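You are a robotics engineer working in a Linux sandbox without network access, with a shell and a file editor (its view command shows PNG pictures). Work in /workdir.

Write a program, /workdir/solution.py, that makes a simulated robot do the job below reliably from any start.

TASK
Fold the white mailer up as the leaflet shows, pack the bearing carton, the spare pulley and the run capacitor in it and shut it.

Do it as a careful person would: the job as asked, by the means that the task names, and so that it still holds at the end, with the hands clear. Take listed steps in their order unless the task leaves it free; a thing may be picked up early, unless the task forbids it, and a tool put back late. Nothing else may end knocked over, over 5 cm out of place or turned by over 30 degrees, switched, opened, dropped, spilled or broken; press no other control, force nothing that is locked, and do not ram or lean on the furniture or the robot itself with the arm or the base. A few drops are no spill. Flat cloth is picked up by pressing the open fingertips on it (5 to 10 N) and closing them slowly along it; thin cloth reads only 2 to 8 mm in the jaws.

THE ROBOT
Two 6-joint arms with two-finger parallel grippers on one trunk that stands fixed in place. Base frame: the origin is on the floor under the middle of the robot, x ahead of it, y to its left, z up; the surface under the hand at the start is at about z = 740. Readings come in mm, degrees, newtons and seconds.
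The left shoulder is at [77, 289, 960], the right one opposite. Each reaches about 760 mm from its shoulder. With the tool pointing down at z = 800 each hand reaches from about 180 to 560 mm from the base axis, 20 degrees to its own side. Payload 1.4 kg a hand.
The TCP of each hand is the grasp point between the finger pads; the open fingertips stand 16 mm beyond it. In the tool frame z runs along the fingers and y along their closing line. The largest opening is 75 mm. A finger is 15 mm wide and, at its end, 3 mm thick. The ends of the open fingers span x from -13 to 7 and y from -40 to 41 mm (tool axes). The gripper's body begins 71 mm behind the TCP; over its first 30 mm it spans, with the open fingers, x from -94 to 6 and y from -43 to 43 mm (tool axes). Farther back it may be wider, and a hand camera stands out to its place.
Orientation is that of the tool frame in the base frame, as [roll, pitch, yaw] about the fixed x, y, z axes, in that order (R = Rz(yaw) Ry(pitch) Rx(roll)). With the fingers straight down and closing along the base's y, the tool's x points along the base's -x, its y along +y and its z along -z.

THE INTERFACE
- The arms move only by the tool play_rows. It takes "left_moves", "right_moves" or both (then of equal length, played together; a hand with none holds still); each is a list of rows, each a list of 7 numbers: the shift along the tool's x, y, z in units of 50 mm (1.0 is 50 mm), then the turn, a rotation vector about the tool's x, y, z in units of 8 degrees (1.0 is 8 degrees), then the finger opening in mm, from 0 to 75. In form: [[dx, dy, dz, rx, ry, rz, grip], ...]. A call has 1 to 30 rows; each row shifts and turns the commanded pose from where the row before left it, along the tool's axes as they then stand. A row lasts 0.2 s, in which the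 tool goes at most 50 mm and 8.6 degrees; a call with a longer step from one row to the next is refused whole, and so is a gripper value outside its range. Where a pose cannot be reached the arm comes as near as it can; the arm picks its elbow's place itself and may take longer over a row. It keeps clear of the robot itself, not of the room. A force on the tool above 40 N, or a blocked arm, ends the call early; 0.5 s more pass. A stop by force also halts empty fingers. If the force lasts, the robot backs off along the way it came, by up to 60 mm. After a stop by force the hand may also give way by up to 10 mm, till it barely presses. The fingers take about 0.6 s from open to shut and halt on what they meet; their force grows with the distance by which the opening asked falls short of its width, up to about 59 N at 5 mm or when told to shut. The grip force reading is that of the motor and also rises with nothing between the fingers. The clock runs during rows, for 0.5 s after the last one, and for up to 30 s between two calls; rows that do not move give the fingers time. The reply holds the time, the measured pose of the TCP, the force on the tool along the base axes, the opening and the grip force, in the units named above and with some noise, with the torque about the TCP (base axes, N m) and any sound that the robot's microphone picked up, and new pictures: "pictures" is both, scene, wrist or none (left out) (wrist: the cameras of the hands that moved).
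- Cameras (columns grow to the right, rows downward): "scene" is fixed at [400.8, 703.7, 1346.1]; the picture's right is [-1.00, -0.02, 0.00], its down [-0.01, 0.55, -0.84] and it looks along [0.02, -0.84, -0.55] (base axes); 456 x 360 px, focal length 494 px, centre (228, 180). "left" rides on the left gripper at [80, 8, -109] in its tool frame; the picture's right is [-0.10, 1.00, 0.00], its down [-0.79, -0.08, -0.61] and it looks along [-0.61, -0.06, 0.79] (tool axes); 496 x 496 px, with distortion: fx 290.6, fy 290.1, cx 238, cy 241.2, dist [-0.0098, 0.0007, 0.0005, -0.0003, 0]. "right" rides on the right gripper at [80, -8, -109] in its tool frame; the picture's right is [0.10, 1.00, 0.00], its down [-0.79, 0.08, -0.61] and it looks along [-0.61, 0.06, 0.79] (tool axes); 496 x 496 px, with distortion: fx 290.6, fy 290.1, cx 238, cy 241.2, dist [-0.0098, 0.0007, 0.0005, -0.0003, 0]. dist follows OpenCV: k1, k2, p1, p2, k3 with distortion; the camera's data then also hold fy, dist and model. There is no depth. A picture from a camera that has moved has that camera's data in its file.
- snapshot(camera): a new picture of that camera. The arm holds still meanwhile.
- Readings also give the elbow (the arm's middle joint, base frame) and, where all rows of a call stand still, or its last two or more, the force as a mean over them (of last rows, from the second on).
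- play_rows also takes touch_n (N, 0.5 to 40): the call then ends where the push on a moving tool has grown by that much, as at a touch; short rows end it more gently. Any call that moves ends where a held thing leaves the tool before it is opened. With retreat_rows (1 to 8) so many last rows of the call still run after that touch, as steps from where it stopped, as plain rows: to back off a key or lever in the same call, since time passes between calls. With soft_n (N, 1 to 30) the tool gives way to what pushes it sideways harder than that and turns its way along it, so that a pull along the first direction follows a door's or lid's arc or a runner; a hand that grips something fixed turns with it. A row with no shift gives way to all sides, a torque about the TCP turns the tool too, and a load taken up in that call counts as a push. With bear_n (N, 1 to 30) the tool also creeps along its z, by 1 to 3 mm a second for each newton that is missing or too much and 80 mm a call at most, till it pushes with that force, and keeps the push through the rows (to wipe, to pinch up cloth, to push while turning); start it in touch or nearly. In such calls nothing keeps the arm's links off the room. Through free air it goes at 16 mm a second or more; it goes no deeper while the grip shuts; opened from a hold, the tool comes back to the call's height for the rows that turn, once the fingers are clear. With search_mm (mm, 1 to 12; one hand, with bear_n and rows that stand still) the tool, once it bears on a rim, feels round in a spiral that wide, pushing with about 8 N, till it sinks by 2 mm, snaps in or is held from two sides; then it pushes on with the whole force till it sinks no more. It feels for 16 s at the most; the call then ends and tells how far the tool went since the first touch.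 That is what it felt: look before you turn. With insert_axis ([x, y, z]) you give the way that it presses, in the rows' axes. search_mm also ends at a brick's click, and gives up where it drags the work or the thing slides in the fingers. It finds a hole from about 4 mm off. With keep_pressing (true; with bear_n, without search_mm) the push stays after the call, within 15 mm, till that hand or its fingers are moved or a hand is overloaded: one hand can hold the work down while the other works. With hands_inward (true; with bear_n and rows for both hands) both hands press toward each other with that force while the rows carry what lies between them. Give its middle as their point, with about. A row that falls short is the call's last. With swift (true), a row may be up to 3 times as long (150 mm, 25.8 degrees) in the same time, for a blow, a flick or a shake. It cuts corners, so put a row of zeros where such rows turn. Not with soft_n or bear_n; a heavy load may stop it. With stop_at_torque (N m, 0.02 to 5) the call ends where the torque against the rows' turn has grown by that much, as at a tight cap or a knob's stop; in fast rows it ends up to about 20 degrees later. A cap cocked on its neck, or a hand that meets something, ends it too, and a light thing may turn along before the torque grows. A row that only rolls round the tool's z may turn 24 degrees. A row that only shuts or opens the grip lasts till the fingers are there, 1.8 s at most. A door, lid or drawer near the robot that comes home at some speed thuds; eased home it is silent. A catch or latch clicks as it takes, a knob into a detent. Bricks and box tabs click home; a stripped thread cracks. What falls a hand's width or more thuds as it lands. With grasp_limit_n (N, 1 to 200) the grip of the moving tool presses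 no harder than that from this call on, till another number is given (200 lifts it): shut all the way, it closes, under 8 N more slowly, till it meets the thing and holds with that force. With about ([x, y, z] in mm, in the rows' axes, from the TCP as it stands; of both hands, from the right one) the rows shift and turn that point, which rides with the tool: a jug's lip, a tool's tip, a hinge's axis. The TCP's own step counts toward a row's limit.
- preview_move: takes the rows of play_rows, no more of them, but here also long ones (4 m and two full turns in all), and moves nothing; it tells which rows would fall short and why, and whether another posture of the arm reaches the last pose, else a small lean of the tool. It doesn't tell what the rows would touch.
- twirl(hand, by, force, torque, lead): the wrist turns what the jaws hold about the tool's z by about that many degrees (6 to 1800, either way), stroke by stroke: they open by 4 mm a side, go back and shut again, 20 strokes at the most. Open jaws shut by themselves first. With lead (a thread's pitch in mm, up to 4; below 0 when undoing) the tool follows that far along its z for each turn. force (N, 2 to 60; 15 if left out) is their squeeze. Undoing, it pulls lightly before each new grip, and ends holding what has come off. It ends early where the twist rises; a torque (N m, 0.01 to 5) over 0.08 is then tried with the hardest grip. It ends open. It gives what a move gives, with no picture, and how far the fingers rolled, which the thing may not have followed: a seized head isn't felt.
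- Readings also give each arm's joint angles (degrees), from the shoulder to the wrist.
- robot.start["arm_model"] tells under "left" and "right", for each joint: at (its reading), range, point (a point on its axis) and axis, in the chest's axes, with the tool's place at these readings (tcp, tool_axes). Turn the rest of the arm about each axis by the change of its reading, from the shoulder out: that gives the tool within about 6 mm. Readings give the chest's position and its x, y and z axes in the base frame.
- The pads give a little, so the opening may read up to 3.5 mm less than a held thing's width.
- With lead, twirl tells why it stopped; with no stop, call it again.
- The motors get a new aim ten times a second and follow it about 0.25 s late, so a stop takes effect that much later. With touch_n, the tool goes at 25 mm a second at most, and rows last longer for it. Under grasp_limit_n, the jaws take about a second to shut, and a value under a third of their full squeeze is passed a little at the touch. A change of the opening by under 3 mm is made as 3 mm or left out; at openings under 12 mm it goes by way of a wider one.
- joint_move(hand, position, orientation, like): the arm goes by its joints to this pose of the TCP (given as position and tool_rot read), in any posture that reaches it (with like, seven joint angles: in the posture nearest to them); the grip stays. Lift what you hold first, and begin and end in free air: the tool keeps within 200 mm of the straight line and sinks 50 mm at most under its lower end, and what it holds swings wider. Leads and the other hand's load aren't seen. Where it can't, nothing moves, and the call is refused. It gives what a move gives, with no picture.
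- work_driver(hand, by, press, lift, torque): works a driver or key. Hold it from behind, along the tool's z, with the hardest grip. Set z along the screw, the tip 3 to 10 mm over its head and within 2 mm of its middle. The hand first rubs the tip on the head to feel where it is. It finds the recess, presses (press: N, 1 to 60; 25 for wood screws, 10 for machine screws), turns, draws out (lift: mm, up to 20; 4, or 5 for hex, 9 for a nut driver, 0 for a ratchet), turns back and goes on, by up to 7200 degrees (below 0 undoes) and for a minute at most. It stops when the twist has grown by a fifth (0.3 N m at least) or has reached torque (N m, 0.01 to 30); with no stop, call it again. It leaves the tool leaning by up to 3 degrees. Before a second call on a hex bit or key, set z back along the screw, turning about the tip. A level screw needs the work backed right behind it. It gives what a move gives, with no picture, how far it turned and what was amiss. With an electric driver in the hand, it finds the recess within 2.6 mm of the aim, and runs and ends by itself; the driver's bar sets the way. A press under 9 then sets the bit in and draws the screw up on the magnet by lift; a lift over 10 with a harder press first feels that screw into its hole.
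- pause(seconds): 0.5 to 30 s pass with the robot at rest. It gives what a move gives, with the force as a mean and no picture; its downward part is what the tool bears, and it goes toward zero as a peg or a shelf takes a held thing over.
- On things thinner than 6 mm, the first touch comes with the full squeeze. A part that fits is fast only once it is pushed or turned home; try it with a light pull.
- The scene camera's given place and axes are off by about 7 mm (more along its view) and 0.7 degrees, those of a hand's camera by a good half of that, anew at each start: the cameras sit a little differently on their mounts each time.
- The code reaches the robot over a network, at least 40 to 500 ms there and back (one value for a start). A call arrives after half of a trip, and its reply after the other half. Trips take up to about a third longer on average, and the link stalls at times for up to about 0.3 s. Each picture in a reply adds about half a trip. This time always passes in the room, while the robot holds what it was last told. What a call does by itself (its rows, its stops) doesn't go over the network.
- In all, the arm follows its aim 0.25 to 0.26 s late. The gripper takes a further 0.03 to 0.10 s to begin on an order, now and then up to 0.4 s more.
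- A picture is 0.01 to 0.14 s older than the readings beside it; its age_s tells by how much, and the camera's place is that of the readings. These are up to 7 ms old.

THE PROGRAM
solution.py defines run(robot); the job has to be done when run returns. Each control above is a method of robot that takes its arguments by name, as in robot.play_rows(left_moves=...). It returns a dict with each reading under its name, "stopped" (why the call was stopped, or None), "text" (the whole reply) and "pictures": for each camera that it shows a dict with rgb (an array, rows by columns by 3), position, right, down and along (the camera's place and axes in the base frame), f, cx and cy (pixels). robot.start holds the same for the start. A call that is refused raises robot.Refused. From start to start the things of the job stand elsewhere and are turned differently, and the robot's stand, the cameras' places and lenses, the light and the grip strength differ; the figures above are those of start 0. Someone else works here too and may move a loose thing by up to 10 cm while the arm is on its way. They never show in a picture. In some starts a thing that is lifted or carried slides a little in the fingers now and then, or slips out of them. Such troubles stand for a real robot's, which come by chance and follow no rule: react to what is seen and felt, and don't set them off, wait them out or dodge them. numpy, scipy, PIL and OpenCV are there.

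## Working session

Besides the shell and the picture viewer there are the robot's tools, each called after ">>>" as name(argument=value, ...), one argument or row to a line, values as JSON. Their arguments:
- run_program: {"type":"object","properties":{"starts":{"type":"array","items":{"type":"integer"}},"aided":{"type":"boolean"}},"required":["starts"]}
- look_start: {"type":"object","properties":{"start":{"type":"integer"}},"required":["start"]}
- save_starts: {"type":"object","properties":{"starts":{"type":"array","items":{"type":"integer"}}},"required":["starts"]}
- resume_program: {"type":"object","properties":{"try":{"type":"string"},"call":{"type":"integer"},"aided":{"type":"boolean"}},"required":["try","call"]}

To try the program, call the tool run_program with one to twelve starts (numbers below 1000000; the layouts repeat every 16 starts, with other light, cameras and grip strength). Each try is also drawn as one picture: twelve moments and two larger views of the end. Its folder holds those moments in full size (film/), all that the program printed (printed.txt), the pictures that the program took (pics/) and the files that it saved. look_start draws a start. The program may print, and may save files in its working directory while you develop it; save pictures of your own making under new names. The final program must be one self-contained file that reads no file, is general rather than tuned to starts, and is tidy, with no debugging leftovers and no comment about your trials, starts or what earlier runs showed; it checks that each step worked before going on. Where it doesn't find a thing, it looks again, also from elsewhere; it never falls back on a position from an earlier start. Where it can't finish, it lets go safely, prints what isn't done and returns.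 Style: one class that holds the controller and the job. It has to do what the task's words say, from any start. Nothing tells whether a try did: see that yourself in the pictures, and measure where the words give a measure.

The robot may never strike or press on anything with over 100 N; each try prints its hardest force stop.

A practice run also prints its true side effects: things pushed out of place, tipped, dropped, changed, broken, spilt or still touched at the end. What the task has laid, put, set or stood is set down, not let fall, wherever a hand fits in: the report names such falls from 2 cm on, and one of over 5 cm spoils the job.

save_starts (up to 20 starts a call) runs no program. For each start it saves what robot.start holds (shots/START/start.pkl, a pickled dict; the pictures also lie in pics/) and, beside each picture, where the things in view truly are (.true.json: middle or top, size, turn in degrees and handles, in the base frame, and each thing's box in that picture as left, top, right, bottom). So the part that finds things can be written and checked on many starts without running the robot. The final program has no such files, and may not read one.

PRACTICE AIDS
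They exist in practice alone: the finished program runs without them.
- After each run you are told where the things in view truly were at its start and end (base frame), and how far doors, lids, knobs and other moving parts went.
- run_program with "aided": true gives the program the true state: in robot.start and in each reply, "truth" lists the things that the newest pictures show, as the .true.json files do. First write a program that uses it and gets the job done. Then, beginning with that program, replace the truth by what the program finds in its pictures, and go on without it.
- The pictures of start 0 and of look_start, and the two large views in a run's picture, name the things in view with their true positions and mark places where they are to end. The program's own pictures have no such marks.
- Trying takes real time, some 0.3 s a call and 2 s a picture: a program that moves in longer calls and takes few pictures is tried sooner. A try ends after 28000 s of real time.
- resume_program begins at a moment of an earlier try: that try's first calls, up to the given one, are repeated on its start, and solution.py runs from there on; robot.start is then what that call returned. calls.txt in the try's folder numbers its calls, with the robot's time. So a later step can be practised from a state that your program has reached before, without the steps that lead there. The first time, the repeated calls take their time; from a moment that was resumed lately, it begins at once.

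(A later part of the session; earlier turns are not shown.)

```bash
cd /workdir; ls; ls p w | head -100; wc -l p/*.py
```

```text
__pycache__
p
p_v1
p_v2
p_v3
p_v4
pics
runs
shots
solution.py
start0
w
p:
base.py
ctl.py
dev.py
job.py
look.py
mk.sh
off.py
sight.py
x1.py
x2.py
x3.py
x4.py
xall.py

w:
all_left.png
all_right.png
all_scene.png
cal.pkl
cal0.py
cal1.py
cal2.py
ctl.py
d0.txt
d13.txt
d14.txt
d4.txt
d7.txt
drags.py
dry.py
dryall.py
ds.py
e1.py
e10.py
e11.py
e12.py
e13.py
e14.py
e15.py
e2.py
e3.py
e4.py
e5.py
e6.py
e7.py
e8.py
e9.py
fit0.py
fit1.py
k0.py
k1.py
kin.py
lay.py
lib.py
lib0.py
m.py
m1.txt
m2.txt
map.pkl
map.py
map2.py
mapE.py
mapF.py
mapL.py
mapS.py
mk.sh
o.sh
o2.py
o3.py
ortho.png
ortho.py
outline.pkl
rec1.pkl
rooms.pkl
s.sh
s0.png
show.py
t.py
t1.py
t10.py
t11.py
t2.py
t3.py
t4.py
t5.py
t6.py
t7.py
t8.py
t9.py
tp.py
v.png
v1.png
vis.py
   338 p/base.py
   271 p/ctl.py
   120 p/dev.py
   746 p/job.py
   194 p/look.py
   113 p/off.py
   464 p/sight.py
    24 p/x1.py
     4 p/x2.py
     8 p/x3.py
    28 p/x4.py
     3 p/xall.py
  2313 total
```

```bash
cd /workdir; cat p/job.py
```

```text
    # ------------------------------------------------------------ folding a flap that lies on the table

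    def pinch_key(self, flap, flips, spot, pitch, r, z, roll, grip, press=0.0, share=0.0):
        """The jaws astride a crease: the inner fingertip r beyond it and z over the table, rolled inward.

        That finger presses the parent panel down; the outer one bears a share of the force.
        """
        panel = PANELS[flap]
        R, t = frame(self.shape, 'floor')
        (flip, side), out = flips, R @ panel.out
        crease = R @ (panel.hinge + side * spot * np.abs(cross(panel.out, UP))) + t - UP * CARD / 2
        tool = turn(cross(out, UP) * roll) @ axes(-UP, flip * out) @ turn(EY * pitch)
        tip = np.array([-3 - 7 * np.clip(pitch / 5, -1, 1), -flip * (grip / 2 + 3 * np.clip(roll / 10, 0, 1)), 16])
        key = key_at(crease + out * r + UP * z, tool, grip, -UP * press, tip)
        return key._replace(at=tip * (1, 1 - 2 * share, 1))

    def pinching(self, hand, flap):
        def make(flip, spot, pitch):
            return [self.pinch_key(flap, flip, spot, pitch, *pose) for pose in (
                (-20, 75, 2, OPEN), (-10, 3, -2, OPEN, 20), (-15, 3, 48, 55, 20), (-55, 3, 2, OPEN, 20), (-55, 3, 48, 12, 20))]

        spots = (28, 35, 60) if flap == 'front' else (78, 85, 92)
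        flips = [(flip, side) for flip in (1, -1) for side in (1, -1)[:1 + (flap == 'front')]]
        return Move(hand, make, [spots, (-25, 0, 25)], ('table', *PANELS), flips)

    def prise(self, hand, key, length, angle):
        """Pinch a low flap's edge against the anchored finger and roll the hand, which bends it up."""
        edge, height = length * cos(angle) + 1.5 * sin(angle), length * sin(angle)
        anchor, start, top = OPEN - edge - 4.5, np.interp(angle, (5, 15), (-2.3, 2)), 20 if angle < 3 else 48
        self.move(hand, [key(-anchor, height + 25, start, OPEN), key(-anchor, 4, start, OPEN),
                         key(-anchor, 3, start, OPEN, 20, 0.125 * (angle < 7))], hold=1)
        gap = self.squeeze(hand, 14)
        if gap > edge - 8:
            anchor, rise = max(gap - edge, 0), height - gap * sin(start)
            gaps = np.arange(5, gap + 0.1, 0.5)

            def rolled(a):
                reach = np.hypot(gaps * cos(a) - rise * sin(a) - anchor, gaps * sin(a) + rise * cos(a))
                return key(-anchor, 3, a, gaps[np.abs(reach - length).argmin()], 20)

            self.move(hand, [rolled(a) for a in (*np.linspace(start, top, 7)[1:], top, *np.linspace(top, min(top, 25), 4))])
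            start = 20
        self.let_go(hand, [key(-anchor, 3, start, OPEN, 20), key(-anchor, 6, start / 2, OPEN), key(-20, 75, 2, OPEN)])

    def close_over(self, hand, key, length, angle, goal):
        """With one finger anchored, draw a raised flap up and over with the other."""
        anchor, top = min(OPEN - length * cos(angle) - 1.5 * sin(angle) - 4, length + 3), 48
        goal = min(goal, 90 + top + np.degrees(np.arcsin(min(1, (anchor * cos(top) - 3) / length))) if anchor > 25 else 128)
        self.move(hand, [key(-anchor, length * sin(angle) + 20, 2, OPEN), key(-anchor, 4, 2, OPEN),
                         key(-anchor, 3, 2, OPEN, 20)], hold=1)
        keys = []
        for a in np.linspace(angle, goal, 14)[1:]:
            roll = np.clip(a - max(angle, 45), 2, top)
            b = a - roll
            beyond = length * cos(b) + 1.5 * sin(b) if b < 90 else (1.5 + anchor * sin(roll) * cos(b)) / sin(b)
            keys.append(key(-anchor, 3, roll, min(OPEN, anchor * cos(roll) + beyond + 1.5 * sin(roll)), 20))
        self.move(hand, keys, hold=2, grasp_limit_n=20)
        self.let_go(hand, [key(-anchor, 3, top - 10, max(45, keys[-1].grip), 20), key(-anchor, 3, 10, OPEN, 20),
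                           key(-anchor, 6, 2, OPEN), key(-anchor, 75, 2, OPEN), key(-20, 75, 2, OPEN)])

    def fold_lying(self, flap):
        """Bend a flap whose parent lies on the table farther up."""
        if flap != 'front':
            self.settle(EARS)
        elif self.easiest(lambda hand: self.pinching(hand, flap))[1] < 3:
            self.settle(FRONT)
        panel, move = PANELS[flap], self.easier(lambda hand: self.pinching(hand, flap))
        length = ((panel.outline - panel.hinge[:2]) @ panel.out[:2]).max()
        key, angle = partial(self.pinch_key, flap, *self.approach(move, flap)), max(self.shape[flap], 0)
        self.expect({flap: angle + 12 if angle < 27 else min(angle + 25, 82)}, 15)
        if angle < 27:
            self.prise(move.hand, key, length, angle)
        else:
            self.close_over(move.hand, key, length, angle, 163)
        self.observe(move.hand, flap)

    # ------------------------------------------------------------ holding the card by its faces

    def grip_key(self, panel, point, come, flip, grip, change={}, force=ZERO):
        """The fingertips on both faces of a panel; `come` is the side that they come from, as an angle in the blank."""
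        R, t = frame(self.shaped(change), panel)
        return key_at(R @ (*point, 0) + t, axes(-R @ (cos(come), sin(come), 0), flip * R[:, 2]), grip, force, TIP, change)

    def take(self, move, *needed, thickness=CARD):
        """Shut the jaws on a panel at a move's second waypoint; returns the waypoints from that one on."""
        first, *keys = move.make(*self.approach(move, *needed))
        self.expect({}, 0)
        self.move(move.hand, [keys[0]._replace(grip=first.grip, force=ZERO)], hold=1)
        if not max(0.8, thickness - 4) < self.squeeze(move.hand, 200) < thickness + 3:
            raise Stuck(f'the {move.hand} hand did not catch the card')
        return keys

    def leave(self, hand, opening=40):
        """Let a panel go and draw the hand back."""
        key = self.key[hand]._replace(grip=opening, force=ZERO)
        self.let_go(hand, [self.key[hand]._replace(force=ZERO), key, key, backed(key, 55)], step=15)
        self.expect({}, 0)

    def overbending(self, hand):
        def make(flip, spot, slant, depth, ahead):
            keys = [self.grip_key('front', (spot, depth - 121.6), slant - 90, flip, 3, {'front': a}, -UP * push)
                    for a, push in np.linspace((self.shape['front'] + ahead, 1), (160, 3), 8)]
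            aside = keys[0].R[:, 1] * flip * max(0, 63 * sin(ahead) - 27)
            astride = keys[0]._replace(p=keys[0].p - aside, grip=OPEN, force=ZERO, change={})
            return [backed(astride, 50), astride, *keys]

        return Move(hand, make, [(-60, 0, 60), (-50, 0, 50), (20, 30, 32), (0, 5, 42)], ('front',))

    def raise_front(self):
        """Prise the front wall up; once the fingers fit round it, overbend it so that it springs back upright."""
        _, room, move = self.easiest(self.overbending) if self.shape['front'] > 19 else (0, 0, None)
        if room < 2:
            if self.shape['front'] < 60:
                return self.fold_lying('front')
            self.settle(EARS)
            move = self.easiest(self.overbending)[2]
        move = self.make_way(move)
        hand, (_, astride, *keys) = move.hand, move.make(*self.approach(move, 'front'))
        self.expect({'front': 75, 'left front ear': -5, 'right front ear': -5, **self.place()}, 15)
        self.move(hand, [astride], hold=1)
        self.move(hand, keys[:1], grasp_limit_n=200)
        if not 0.8 < self.squeeze(hand, 200) < 9:
            raise Stuck('the front wall was not caught')
        self.move(hand, keys[1:], hold=2)
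        self.move(hand, [key for key in keys[::-1] if key.change['front'] > 78])
        self.leave(hand)
        self.observe(hand, 'front')

    def lifting(self, hand, goals):
        s, ear = SIDE[hand], f'{hand} back ear'

        def make(flip, slant, end, goal):
            start = self.shape['back'] * (1 - self.shape['tipped']), self.shape[ear], 3
            keys = [self.grip_key(ear, (s * (120 - slant / 12), 82 + slant / 6), 90 - s * (90 - slant), flip, 3,
                                  {'back': a, ear: e, 'tipped': 0}, -UP * push)
                    for a, e, push in np.linspace(start, (goal, end, 4), 7)]
            return [backed(keys[0], 55)._replace(grip=48, change={}), *keys]

        return Move(hand, make, [(-20, 0.8 * self.shape['back'] + 10, 80), (76, 86, 90), goals], (ear,))

    def tilt_back(self):
        """Turn the back wall up by one of its folded ears, so far that the lid's weight does not tip the mailer over."""
        self.settle(EARS)
        move = self.easier(lambda hand: self.lifting(hand, (70 if self.shape['back'] < 20 else 88, 95, 95)))
        hand, keys = move.hand, self.take(move, *move.touch)
        self.move(hand, keys[1:], hold=2)
        self.move(hand, [key for key in keys[::-1] if key.change['back'] > 0.45 * keys[-1].change['back']], again=2)
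        self.expect({**keys[-1].change, 'back': 40}, 12)
        self.leave(hand)
        self.expect({'back': 36, **self.place()}, 14)
        self.observe(hand, 'back', *move.touch)

    def raise_back(self, hand):
        """Turn the tilted back wall upright by its ear, and keep holding it."""
        keys = self.take(self.make_way(self.lifting(hand, (90, 90, 90))), 'back', f'{hand} back ear')
        self.move(hand, keys[1:], hold=2)
        self.expect(keys[-1].change, 6)
        self.steady(hand)

    def holding_front(self, hand):
        s = SIDE[hand]

        def make(flip, spot, slant):
            first, held = (self.grip_key('front', (s * spot, -97), s * slant - 90, flip, *rest)
                           for rest in ((48,), (3, {'front': 86}, -UP * 8)))
            return [backed(first, 55), first, held]

        return Move(hand, make, [(20, 55, 65), (-10, 25, 50)], ('front',))

    def steady(self, hand, press=8.0, **change):
        """With the hand that holds the mailer, press it down, and tilt it or lean its back wall."""
        key, (R0, t0), (R1, t1) = self.key[hand], frame(self.shape, 'back'), frame(self.shaped(change), 'back')
        self.move(hand, [key._replace(p=R1 @ R0.T @ (key.p - t0) + t1, R=R1 @ R0.T @ key.R, force=-UP * press)], hold=1)
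        self.shape.update(change)

    def sliding(self, hand, place):
        def make(flip, spot, slant):
            keys = [self.grip_key('front', (spot, -97), slant - 90, flip, 3, dict(zip(PLACE, p), front=self.shape['front'] + 2))
                    for p in np.linspace(self.spot(), place, 5)]
            return [backed(keys[0], 55)._replace(grip=48), *keys]

        return Move(hand, make, [(-60, 0, 60), (-45, 0, 45)], ('front',))

    def slide(self, place):
        """Slide the mailer to another place by its front wall or, while that is down, with a fingertip on its floor."""
        if self.shape['front'] < 60:
            hand = self.draw_along(self.easier(lambda hand: self.dragging(hand, 'floor', np.r_[place[:2], TABLE + CARD])))
        else:
            move = self.easier(lambda hand: self.sliding(hand, place))
            hand = move.hand
            self.move(hand, self.take(move, 'front')[1:], step=10, hold=2)
            self.leave(hand)
        self.expect(dict(zip(PLACE, place)), 12)
        self.observe(hand)

    def way_gaps(self, stage, places, points):
        """Gaps (places by points) that the mailer leaves on its way to each place, and there the fingers beside it."""
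        cells = grid(UP * (TABLE + 8), np.eye(3), 400, 5)
        card = panel_gaps(self.shaped(dict.fromkeys(PLACE, 0.0)), cells.reshape(-1, 3)).min(0).reshape(cells.shape[:2])
        busy = np.minimum(card, np.hypot(np.abs(cells[..., 0]) - stage.spot[0], cells[..., 1] - stage.spot[1]) - 25)
        gaps = []
        for t in np.linspace(1, 0.125, 8):
            x, y, yaw = (t * places + (1 - t) * self.spot()).T[..., None]
            local = (points @ (1, 1j, 0) - x - 1j * y) * np.exp(-1j * np.radians(yaw))
            gaps.append(look_up(card if t < 1 else busy, np.stack([local.real, local.imag], -1) / 5 + 80, 999) + 8 * (t < 1))
        return np.min(gaps, 0)

    def work_place(self, stage):
        """The best place for a stage of the work, which may be the present one, and the parts that are in the way."""
        room, here = self.room, self.spot()
        places = np.vstack([here, np.mgrid[300:450:8, -330:300:15, -168:-40:4].reshape(3, -1).T])
        if self.shape['front'] < 60:
            places[:, 2] = here[2]
        misses = np.array([places, places * (1, -1, -1) - (0, 0, 180)]) - stage.place
        misses[..., [0, 2]] -= misses[..., [2, 1]] * stage.skew
        cost = np.sum((misses / stage.slack) ** 2, 2).min(0)
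        cost[1:] += 2.5 + np.linalg.norm((places[1:] - here) * (1, 1, 3), axis=1) / 250

        def in_room(points):
            spots = places[:, :2] @ (1, 1j) + np.exp(1j * np.radians(places[:, 2])) * (np.array(points) @ (1, 1j))[:, None]
            spots = (spots - room.origin @ (1, 1j, 0)) / (room.R[:, 0] @ (1, 1j, 0))
            return spots.real, spots.imag

        Rs, ts = frames(self.shaped(dict.fromkeys(PLACE, 0.0)))
        corners = np.vstack([panel.outline @ R[:, :2].T + t for R, t, panel in zip(Rs, ts, PANELS.values())])
        corners = corners[cv2.convexHull(corners[:, :2].astype('f4'), returnPoints=False).ravel()]
        x, y = in_room(corners[:, :2])
        y = y - 0.2 * (corners[:, 2:] - TABLE)
        x[:, 0] = y[:, 0] = 0
        wrist = in_room([(stage.wrist, 0)])
        beyond = [x - room.right, np.minimum(y - room.back - 2, np.maximum(x - room.board + 20, y - room.back - 150)),
                  room.front - in_room(PANELS['floor'].outline)[1], (wrist[0] + 45 - room.right) / 2, (wrist[1] + 35 - room.back) / 2]
        cost += sum(np.maximum(distance.max(0) / 4, 0) ** 2 for distance in beyond)
        parts = [part for part in PARTS if part in self.blocks]
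        hit = self.way_gaps(stage, places, np.reshape([self.blocks[part][0] for part in parts], (-1, 3))) < 40
        hit |= np.array([stage is EARS and reach(self.blocks[part][0]) > 705 for part in parts], bool)
        cost += 3 * hit.sum(1)

        def shun(place):
            cost[np.linalg.norm((places - place) * (1, 1, 2.5), axis=1) < 20] += 15

        for _, place in self.cramped:
            shun(place)
        for _ in range(25):
            place, in_way = places[cost.argmin()], [part for part, hits in zip(parts, hit[cost.argmin()]) if hits]
            if self.suits(place, in_way):
                break
            shun(place)
        return place, in_way

    def suits(self, place, cleared):
        """Whether the moves that have lacked room would have it at a place, once some parts are out of the way."""
        shape, blocks = self.shape, self.blocks
        self.shape, self.blocks = self.shaped(dict(zip(PLACE, place))), {name: blocks[name] for name in blocks if name not in cleared}
        roomy = all(self.plan(move, 45)[1] > 2 for move, _ in self.cramped[-2:])
        self.shape, self.blocks = shape, blocks
        return roomy

    def settle(self, stage):
        """See to it that the mailer lies level where the hands can do a stage of the work, with no part in their way."""
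< truncated lines 262-467 >
...hut the jaws on a part at a move's second waypoint; returns the move's waypoints."""
        hover, pick, *keys = move.make(*self.approach(move))
        self.expect({}, 0)
        self.move(move.hand, [backed(pick, 10, 25), pick], step=12, hold=1)
        if abs(self.squeeze(move.hand, 30) - 2 * PARTS[part].half[0] + 1.5) > 4.5:
            self.let_go(move.hand, [pick, pick, hover], step=15)
            raise Stuck(f'the {part} was not caught')
        return hover, pick, *keys

    def carry(self, move, part):
        """Take a part and set it down in the mailer."""
        hand, width = move.hand, 2 * PARTS[part].half[0]
        hover, pick, lifted, over, _, put = self.pick_up(move, part)
        self.move(hand, [lifted._replace(grip=width)], step=15)
        del self.blocks[part]
        try:
            if self.gap(hand) > width - 8:
                self.travel(hand, over._replace(grip=width))
        except Stuck:
            self.move(hand, [lifted, pick._replace(grip=width)])
            self.let_go(hand, [pick, pick, hover], step=15)
            raise
        if self.gap(hand) < width - 8:
            self.let_go(hand, [self.key[hand]._replace(grip=OPEN)], step=15)
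            raise Stuck(f'the {part} slipped out')
        self.move(hand, [put], hold=2)
        if self.gap(hand) > width - 8:
            self.packed.append(part)
        self.let_go(hand, [put._replace(force=ZERO)] * 3 + [over], step=12)
        self.observe(hand)

    def dragging(self, hand, thing, goal):
        """Drawing the middle of a part's or a panel's top to a point."""
        def make(flip, roll, far, near):
            if thing in PANELS:
                top = self.on(thing, (*PANELS[thing].outline.mean(0), CARD / 2))
            else:
                top = self.lying(thing)[0] + UP * PARTS[thing].half[2]
            shift, keys = goal - top, []
            for t in np.linspace(0, 1, 4):
                ahead = unit((top + shift * t - SHOULDER[hand]) * (1, 1, 0))
                lean = far + (near - far) * t
                tool = axes(ahead * sin(lean) - UP * cos(lean), cross(UP, ahead)) @ turn(UP * roll)
                corner = TIP - EX * 10 * np.clip(tool[2, 0] * 4, -1, 1)
                pull = unit(shift) * (1, 1, 0)
                keys.append(key_at(top + shift * t + pull * 8 + UP, tool, 0, -UP * 5 + pull * 2 * (t > 0), corner))
            return [backed(keys[0], 20, 40)._replace(grip=30), *keys, backed(keys[-1], 20, 40)._replace(grip=30)]

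        return Move(hand, make, [(-55, 0, 55), (0, 22, 31), (0, 22, 31)], (thing, 'table'), (1,))

    def draw_along(self, move):
        """Draw a thing along the table with the fingertips pressed on its top; returns the hand that did."""
        hand, keys = move.hand, move.make(*self.approach(move))
        self.expect({}, 0)
        self.move(hand, [backed(keys[1], 0, 8), keys[1]], hold=1)
        start = self.here(hand).p - keys[1].p
        self.move(hand, keys[2:-1], hold=1)
        lag = (keys[-2].p + start - self.here(hand).p) * (1, 1, 0)
        if 6 < np.linalg.norm(lag) < 45:
            self.move(hand, [keys[-2]._replace(p=keys[-2].p + lag)], hold=1)
        self.let_go(hand, [backed(keys[-2]), keys[-1]], step=15)
        return hand

    def fetching(self, hand, part, goal):
        """Taking a far part by its near end, with the fingers leaning, and pulling it to a point."""
        model = PARTS[part]

        def make(flip, pitch, twist, short):
            centre, R, _ = self.lying(part)
            across = R @ turn(UP * (flip + twist)) @ EX
            pick = self.part_key(centre - UP * model.half[2] + cross(UP, across) * short, across, pitch, OPEN)
            put = pick._replace(p=pick.p + (goal - centre) * (1, 1, 0))
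            return [backed(pick, 40, 45), pick, backed(put, 0, 2)._replace(grip=2 * model.half[0]), put, backed(put, 40, 45)]

        ranges = [(0, 35, 52), (-24, 0, 24), (0, 0, 7 if model.round else model.body[1] - 3)]
        return Move(hand, make, ranges, (part, 'table'), model.turns)

    def drag(self, part, goal):
        """Move a part along the table: with a fingertip where that reaches it, else between the jaws."""
        _, room, move = self.easiest(lambda hand: self.dragging(hand, part, goal + UP * PARTS[part].half[2]))
        if room > 3:
            self.draw_along(self.make_way(move))
        else:
            move = self.easier(lambda hand: self.fetching(hand, part, goal))
            _, _, pulled, put, last = self.pick_up(move, part)
            self.move(move.hand, [pulled], hold=1)
            self.let_go(move.hand, [put, put, last], step=15)
        self.blocks[part] = goal, *self.blocks[part][1:]
        self.observe(move.hand)

    def lying(self, part):
        if part not in self.blocks:
            raise Stuck(f'the {part} is not where it was')
        return self.blocks[part]

    def free_spots(self, part, stage, place):
        """Spots to which a part can be dragged straight, out of the mailer's way to a place; the handiest first."""
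        room, start = self.room, self.lying(part)[0]
        spots = grid(start, room.R, 360, 15).reshape(-1, 3)
        x, y, _ = ((spots - room.origin) @ room.R).T
        spots = spots[(x > room.left + 45) & (x < room.right - 45) & (y > room.front + 42) & (y < room.back - 45)]
        others = np.array([self.blocks[name][0] for name in PARTS if name in self.blocks and name != part] + [ZERO])

        def gaps(points):
            return np.minimum(cdist(points, others).min(1) - 32, panel_gaps(self.shape, points).min(0))

        free = (gaps(spots) > 55) & (self.way_gaps(stage, place[None], spots)[0] > 58) & (np.linalg.norm(spots - start, axis=1) > 25)
        for t in np.linspace(0.1, 0.9, 9):
            free &= gaps(start + (spots - start) * t) > min(36, gaps(start[None])[0])
        return sorted(spots[free], key=lambda spot: 3 * max(reach(spot), 500) + np.linalg.norm(spot - start))

    def pack(self):
        """Put the nearest part in the mailer, or first draw it to where a hand can take it."""
        def build(hand):
            return self.carrying(hand, part)

        self.settle(LID)
        part = min(sorted(set(PARTS) - set(self.packed)), key=lambda name: reach(self.blocks[name][0]) if name in self.blocks else np.inf)
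        block = self.lying(part)
        if self.inside(block[0]):
            self.packed.append(part)
            del self.blocks[part]
            return
        _, room, move = self.easiest(build)
        if room > 2:
            return self.carry(self.make_way(move), part)
        spots, tried = self.free_spots(part, LID, self.spot()), []
        while spots and len(tried) < 5 and (not tried or min(tried)[0][1] < 3):
            self.blocks[part] = spots[0], *block[1:]
            tried.append((self.easiest(build)[:2], tuple(spots[0])))
            spots = [spot for spot in spots if np.linalg.norm(spot - spots[0]) > 50]
        self.blocks[part] = block
        if not tried:
            raise Stuck(f'there is no free place for the {part}')
        self.drag(part, np.array(min(tried)[1]))

    def all_inside(self):
        """Look into the mailer from above.  A part that is not seen in it, but is on the table, counts as not packed."""
        views = self.look_over(self.on('floor', ZERO), 0, 0)
        seen = find_parts(views, self.shape, self.room, PARTS)
        hidden = [part for part in PARTS if part not in seen or not self.inside(seen[part][0])]
        self.packed = [part for part in PARTS if part not in hidden]
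        self.search()
        for part in hidden:
            if part not in self.blocks or self.inside(self.blocks[part][0]):
                self.blocks.pop(part, None)
                self.packed.append(part)
        return len(self.packed) == len(PARTS)

    def inside(self, point):
        floor, middle = frame(self.shape, 'floor')
        return (np.abs((point - middle) @ floor)[:2] < (75, 48)).all()

    # ------------------------------------------------------------ the lid

    def holding_lid(self, hand, bend):
        """Taking the upright lid by its tuck flap, and bending that forward by an angle."""
        s = SIDE[hand]

        def make(flip, spot, slant, back):
            now = self.shape['lid'], self.shape['tuck']
            keys = [self.grip_key('tuck', (s * spot, 268), 90 - s * slant, flip, 3, {'lid': a, 'tuck': b})
                    for a, b in (np.linspace(now, (back, bend), 6) if bend else [now, (0, 0)])]
            return [backed(keys[0], 55)._replace(grip=48), *keys]

        return Move(hand, make, [(-20, 25, 50), (-30, 20, 90), (0, 3, 10)], ('tuck',))

    def fork_key(self, flip, spot, nod, lid, tuck, far, push, pinch=False):
        """The front finger on the tuck flap, so far from its crease; the rear finger behind the lid, or pinching it."""
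        floor, change = frame(self.shape, 'floor')[0], {'lid': lid, 'tuck': tuck}
        on_tuck = self.on('tuck', (spot, 237 + far, -1.5), change)
        line = (self.on('lid', (spot, 201, -1.5), change) - on_tuck) @ floor
        lean, grip = (np.degrees(np.arctan2(line[2], line[1])), np.linalg.norm(line)) if pinch else (0, OPEN)
        tool = axes(floor @ (sin(nod), sin(lean) * cos(nod), -cos(lean) * cos(nod)), floor @ (0, cos(lean), sin(lean)) * flip)
        force = -UP if pinch else frame(self.shaped(change), 'tuck')[0][:, 2]
        return key_at(on_tuck, tool, grip, force * push, TIP - (8 * np.clip(nod / 10, -1, 1) * flip, flip * grip / 2, 0), change)

    def tucking(self, hand, shut):
        """Pushing the tuck flap down with a fingertip; to shut, also pinching it to the lid, steering it in and pressing."""
        def make(flip, spot, nod):
            lid, tuck = self.shape['lid'], self.shape['tuck']
            give_way = np.clip(72 - tuck, 8, 25)
            keys = [self.fork_key(flip, spot, nod, lid + give_way * a, tuck + (110 - tuck) * b, 35 if shut else far, push)
                    for a, b, far, push in ((0, 0, 49, 0.5), (0.5, 0.25, 50, 1.5), (0.85, 0.5, 49, 2.5), (1, 0.75, 46, 3), (1, 1, 43, 3))]
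            if not shut:
                return [backed(keys[0], 0, 30), *keys, *keys[-2:0:-1], backed(keys[0], 0, 30)]
            tool, at = keys[0].R, keys[0].at * (1, -1, 1)
            keys += [self.fork_key(flip, spot, nod, a, b, 35, 3, True)
                     for a, b in ((max(lid + give_way + 4, 26), 113), (46, 115), (59, 116), (70, 112))]
            keys += [key_at(self.on('lid', (spot, 203, -1.5), {'lid': a}), tool, OPEN, -UP * push, at, {'lid': a, 'tuck': 180 - a})
                     for a, push in ((73, 3), (90, 5), (90, 12))]
            return [backed(keys[0], 0, 30), *keys, backed(keys[-1], 0, 80)]

        return Move(hand, make, [(-35, 0, 35), (-45, 0, 45)], ('tuck', 'lid'))

    def shut_lid(self):
        """Fold the wings in, bend the tuck flap, and bring the lid down with the flap inside the front wall."""
        self.settle(LID)
        for side in HANDS[::-1]:
            if self.shape[f'{side} wing'] < 86:
                return self.fold_round(side, f'{side} wing')
        if self.shape['tuck'] < 30:
            move = self.easier(lambda hand: self.holding_lid(hand, 90))
            keys = self.take(move, 'lid', 'tuck')
            self.move(move.hand, keys[1:], hold=2)
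            self.move(move.hand, [key for key in keys[::-1] if key.change['tuck'] >= 35])
            self.expect(self.key[move.hand].change, 12)
            self.leave(move.hand)
        else:
            shut = self.shape['tuck'] > 53
            move = self.easier(lambda hand: self.tucking(hand, shut))
            keys = move.make(*self.approach(move, 'lid', 'tuck'))
            self.expect({'lid': 80, 'tuck': 90} if shut else {'lid': self.shape['lid'] + 3, 'tuck': self.shape['tuck'] + 10}, 30 if shut else 12)
            for key in keys[1:]:
                self.move(move.hand, [key], hold=1, grasp_limit_n=200)
        self.observe(move.hand, 'lid', *['tuck'] * (not self.shape['lid'] > 70))

    # ------------------------------------------------------------ the job

    def hands_off(self):
        """Let go of whatever is held and draw both hands back from the card."""
        for hand in HANDS:
            if self.squeezing[hand] or self.clearance(hand, self.key[hand], NOTHING) < 5:
                self.leave(hand, max(40, min(OPEN, self.gap(hand) + 10)))
        self.shape['tilt'] = 0.0
        if not self.latched and self.shape['back'] > 60:
            self.expect({'back': 50}, 18)

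    def repeat(self, what, done, step, tries):
        """Do a step until it is seen to be done; after any trouble, let go and look afresh."""
        why, self.cramped, unsure = 'it does not stay', [], False
        for _ in range(tries):
            try:
                if unsure:
                    self.look_afresh()
                    unsure = False
                if done():
                    return
                step()
            except Stuck as trouble:
                why, unsure = trouble, True
                self.trouble(what, trouble)
        if not done():
            raise Stuck(f'could not {what}: {why}')

    def look_afresh(self):
        self.hands_off()
        self.expect(self.place(), 15)
        hand = min(HANDS, key=lambda hand: np.linalg.norm(self.key[hand].p - self.middle()))
        self.watch(OTHER[hand])
        self.go_look(hand, self.middle() + UP * 30, self.random.uniform(15, 40), self.random.uniform(-25, 25), 0, 380)
        self.observe(hand)

    def trouble(self, what, trouble):
        print(f'Trying again to {what}: {trouble}.')

    def work(self):
        self.repeat('raise the front wall', lambda: self.shape['front'] > 82.5, self.raise_front, 22)
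        for side in HANDS:
            self.repeat(f'fold the {side} back ear', lambda: self.shape[f'{side} back ear'] > 79,
                        lambda: self.fold_lying(f'{side} back ear'), 20)
        self.repeat('tilt the back wall up', lambda: self.shape['back'] > 34 and not self.shape['tipped'], self.tilt_back, 7)
        self.repeat('make the first side wall', lambda: len(self.latched) > 0, self.first_side, 11)
        self.repeat('make the second side wall', lambda: len(self.latched) > 1, self.second_side, 7)
        self.repeat('pack the parts', lambda: len(self.packed) == len(PARTS) and self.all_inside(), self.pack, 18)
        self.repeat('shut the lid', lambda: self.shape['lid'] > 85, self.shut_lid, 15)

    def run(self):
        try:
            self.survey()
            self.work()
            print('The mailer is folded, packed and shut.')
        except Stuck as trouble:
            print(f'Not done: {trouble}.  Packed so far: {", ".join(self.packed) or "nothing"}; the mailer is not shut.')
        try:
            self.hands_off()
            for hand in HANDS:
                self.watch(hand)
        except Stuck as trouble:
            print(f'The hands are not quite clear: {trouble}.')
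```

```bash
cd /workdir; sed -n 260,470p p/job.py
```

```text
    def settle(self, stage):
        """See to it that the mailer lies level where the hands can do a stage of the work, with no part in their way."""
        for _ in range(8):
            self.search()
            place, parts = self.work_place(stage)
            spots = {part: self.free_spots(part, stage, place) for part in parts}
            movable = [part for part in parts if len(spots[part])]
            if self.shape['tipped'] and self.shape['back'] > 27:
                self.level()
            elif movable:
                part = min(movable, key=lambda part: reach(self.blocks[part][0]))
                self.drag(part, spots[part][0])
            elif np.allclose(place, self.spot()):
                return
            else:
                self.slide(place)

    def level(self):
        """Bring a mailer that has tipped onto its back down again, with a fingertip on a side flap."""
        def build(hand):
            return self.dragging(hand, f'{hand} outer', self.on(f'{hand} outer', (SIDE[hand] * 125, 0, CARD / 2), {'tipped': 0}))

        hand = self.draw_along(self.easier(build))
        self.expect({**self.place(), 'tipped': 0}, 12)
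        self.observe(hand)

    # ------------------------------------------------------------ ears, wings and side walls

    def sweeping(self, hand, flap):
        panel, wing = PANELS[flap], 'wing' in flap
        heights, leans, reach = ((178, 192, 205), (20, 55, 90), 175) if wing else ((-100, -92, -85), (-20, 10, 70), 150)

        def make(flip, height, lean, nod):
            R, t = frame(self.shape, panel.parent)
            out, inward, up = R @ panel.out, R[:, 2], R[:, 1] * np.sign(height)
            hinge = R @ (panel.hinge + EY * height) + t
            tool = axes(inward * sin(nod) - (up * cos(lean) + out * sin(lean)) * cos(nod), flip * inward)

            def key(angle, radius, grip, push):
                force = (inward * cos(angle) - out * sin(angle)) * push
                return key_at(hinge + (out * cos(angle) + inward * sin(angle)) * radius, tool, grip, force,
                              TIP + EY * flip * grip / 2, {flap: max(self.shape[flap], angle + 10)})

            start = min(self.shape[flap], 70) - 42
            keys = [key(a, 40, OPEN, np.clip(a / 80, 0, 1.3)) for a in np.linspace(start, 118, 7)]
            shut, wide = key(reach, 36, 36 * sin(reach) + 6, 0)._replace(touch=(panel.parent,)), key(125, 42, OPEN, 0)
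            return [backed(keys[0], 50), *keys, shut, wide, backed(wide, 60)._replace(change={flap: 95})]

        return Move(hand, make, [heights, leans, (-25, 0, 25)], (flap,))

    def fold_round(self, hand, flap):
        """While the other hand holds its parent, sweep a standing flap round with one finger and squeeze it flat."""
        holder = OTHER[hand]
        keys = self.take(self.make_way(self.holding_lid(holder, 0) if 'wing' in flap else self.holding_front(holder)))
        self.move(holder, keys[1:], hold=1)
        self.expect(keys[-1].change, 4)
        self.observe(hand)
        move = self.sweeping(hand, flap)
        first, *keys, wide, last = move.make(*self.choose(move))
        self.travel(hand, first)
        self.expect({flap: 85}, 30)
        self.move(hand, keys, hold=3, grasp_limit_n=200)
        self.move(hand, [wide, last])
        self.leave(holder)
        self.watch(hand)
        self.observe(holder, flap)

    def rolling(self, hand):
        s, (outer, top, inner, *ears) = SIDE[hand], (f'{hand} {part}' for part in SIDE_PARTS)

        def bent(wall, bend):
            return {outer: wall, top: bend / 2, inner: bend / 2, **dict.fromkeys(ears, 90)}

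        def make(flip, spot, low_lean, low_pitch, pitch):
            floor, centre = frame(self.shape, 'floor')

            def key(point, lean, nod, grip, change, force=ZERO):
                tool = axes(floor @ (-s * sin(lean) * cos(nod), sin(nod), -cos(lean) * cos(nod)),
                            floor @ (flip * s * cos(lean), 0, -flip * sin(lean)))
                return key_at(point, tool, grip, force, TIP - EY * flip * (grip / 2 + 1.5), change)

            keys = [key(floor @ (s * x, spot, z) + centre, low_lean, low_pitch, 0, {'tilt': s * 8})
                    for x, z in ((255, 25), (238, 8), (204, 8))]
            for wall, bend, push in ((25, 10, 0.5), (50, 20, 1), (85, 20, 2)):
                R, t = frame(self.shaped(bent(wall, bend)), inner)
                keys.append(key(R @ (s * 203, spot, -3) + t, low_lean, low_pitch, 0, bent(wall, bend), R[:, 2] * push))
            for x, z, low, bend, push in ((66, 88, 38, 35, 3), (52, 72, 34, 80, 3), (64, 62, 34, 95, 6), (52, 52, 32, 110, 4),
                                          (62, 36, 30, 140, 4), (71, 25, 25, 160, 3)):
                lean = np.degrees(np.arctan2(z - low, 95 - x))
                keys.append(key(floor @ (s * x, spot, z) + centre, lean, pitch + (low_pitch - pitch) * lean / 60,
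                                np.hypot(z - low, 95 - x) - 1.5, bent(90, bend), -UP * push - floor[:, 0] * s * 2 * (lean > 0)))
            keys += [key(floor @ (s * x, spot, z) + centre, 0, pitch, grip, bent(90, 180), -UP * push)
                     for x, z, grip, push in ((83.5, 25, 10, 2), (83.5, 25, 10, 10), (72, 25, 34, 0), (60, 90, 60, 0))]
            return keys + [key(floor @ (s * 72, spot, z) + centre, 55, low_pitch, 0, bent(90, 180), -UP * push)
                           for z, push in ((88, 0), (63, 13))]

        return Move(hand, make, [(-20, 0, 20), (40, 52, 65), (-10, 20, 50), (0, 28, 50)], (outer, top, inner, 'table', *ears))

    def roll_side(self, hand):
        """While the other hand holds the mailer, get a finger under a side flap, and push it up and over the ears.

        The first time, the back wall leans back meanwhile, so that the flap does not jam under the edge of its ear.
        """
        s, holder, move = SIDE[hand], OTHER[hand], self.rolling(hand)
        self.observe(hand)
        keys, upright = move.make(*self.choose(move)), self.shape['back']
        self.travel(hand, keys[0])
        self.expect(dict.fromkeys([f'{hand} {part}' for part in SIDE_PARTS[:3]], 50), 30)
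        self.steady(holder, 3, tilt=s * 8, back=upright - 6 * (not self.latched))
        self.move(hand, keys[1:3], again=1)
        self.steady(holder, tilt=0.0)
        self.move(hand, keys[3:6], step=5, grasp_limit_n=200)
        outward = frame(self.shape, 'floor')[0][:, 0] * s
        for _ in range(3):
            for i, key in enumerate(keys[6:12]):
                self.move(hand, [key], hold=1, grasp_limit_n=200)
                if i == 1 and self.shape['back'] != upright:
                    self.steady(holder, back=upright)
            self.seat_tabs(hand, *keys[12:])
            if self.clicks:
                self.latched.append(hand)
                self.clicks = 0
                self.shape.update(keys[-1].change, front=88, back=89)
                self.doubt.update(dict.fromkeys(keys[-1].change, 2))
                return
            self.move(hand, [keys[-2]._replace(p=keys[-2].p + outward * 50),
                             keys[6]._replace(p=keys[6].p + outward * 55, force=ZERO)], step=15)
        raise Stuck(f'the tabs of the {hand} wall do not catch')

    def seat_tabs(self, hand, shut, pressed, wide, above, over, on_top):
        """Squeeze a rolled side wall, stroke it down and press on its top, which makes its tabs click into the floor."""
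        for _ in range(2):
            self.move(hand, [shut])
            if self.squeeze(hand, 200) < 5.5:
                self.let_go(hand, [wide, above], step=15)
                raise Stuck(f'the {hand} flap did not roll over')
            self.squeeze(hand, 1)
            self.move(hand, [pressed], hold=4)
            if self.clicks > 1:
                break
            self.let_go(hand, [shut._replace(grip=18)], hold=1)
        self.let_go(hand, [wide, above, over], step=15, grasp_limit_n=200)
        self.move(hand, [on_top], hold=2)
        self.let_go(hand, [over], step=15)

    def holding_side(self, hand):
        def make(flip, spot, pitch):
            floor, centre = frame(self.shape, 'floor')
            key = key_at(floor @ (SIDE[hand] * 90, spot, 32) + centre,
                         axes(floor @ (0, sin(pitch), -cos(pitch)), flip * floor[:, 0]), 9, -UP * 8)
            return [backed(key, 55)._replace(grip=48), key]

        return Move(hand, make, [(-25, -5, 15), (0, 25, 55)], [f'{hand} {part}' for part in SIDE_PARTS])

    def open_ears(self):
        """The sides on which the front ear still stands out over a flat flap."""
        return [side for side in HANDS if self.shape[f'{side} front ear'] < 73 and self.shape[f'{side} outer'] < 25]

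    def first_side(self):
        """Fold a front ear in; once both are, raise the back wall and roll one side wall over the ears."""
        self.settle(WALLS)
        for side in self.open_ears():
            return self.fold_round(side, f'{side} front ear')
        holder = 'right' if self.shape['y'] < 0 else 'left'
        self.raise_back(holder)
        self.roll_side(OTHER[holder])

    def second_side(self):
        """Hold the mailer by its finished side wall and roll the other one."""
        holder = self.latched[0]
        if not self.squeezing[OTHER[holder]]:
            self.settle(WALLS)
            for side in self.open_ears():
                return self.fold_round(side, f'{side} front ear')
            self.watch(OTHER[holder])
        self.take(self.holding_side(holder), thickness=3 * CARD + 1)
        self.steady(holder)
        if self.squeezing[OTHER[holder]]:
            self.leave(OTHER[holder])
        self.watch(OTHER[holder])
        self.roll_side(OTHER[holder])
        self.leave(holder)
        self.expect({'lid': self.shape['lid']}, 6)
        self.observe(OTHER[holder])

    # ------------------------------------------------------------ packing

    def part_key(self, centre, across, pitch, grip):
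        """The jaws on both sides of a part that stands at a point, their tips just over what it stands on."""
        tool = axes(-UP, across) @ turn(-EY * pitch)
        corner = centre + cross(UP, across) * (14 - pitch / 3) + UP * (3.5 + 20 * max(0, -sin(pitch)))
        return key_at(corner, tool, grip, at=TIP + 10 * EX)

    def carrying(self, hand, part):
        half, slot = PARTS[part].half, PARTS[part].slot

        def make(flip, pitch, back):
            centre, R, _ = self.lying(part)
            pick = self.part_key(centre - UP * half[2], R @ turn(UP * flip[0]) @ EX, pitch, OPEN)._replace(touch=(part, 'table'))
            floor, middle = frame(self.shape, 'floor')
            put = self.part_key(floor @ (*slot, CARD / 2) + middle, flip[1] * floor[:, 0], pitch + back, 2 * half[0] + 6)
            put = put._replace(touch=('floor', *PARTS), force=-UP * 2)
            return [backed(pick, 40, 45), pick, backed(pick, 0, 90), backed(put, 0, 85), backed(put, 0, 40), put]

        return Move(hand, make, [(-10, 15, 45), (-12, 0, 12)], flips=[(a, s) for a in PARTS[part].turns for s in (1, -1)])

    def pick_up(self, move, part):
        """Shut the jaws on a part at a move's second waypoint; returns the move's waypoints."""
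        hover, pick, *keys = move.make(*self.approach(move))
        self.expect({}, 0)
        self.move(move.hand, [backed(pick, 10, 25), pick], step=12, hold=1)
```

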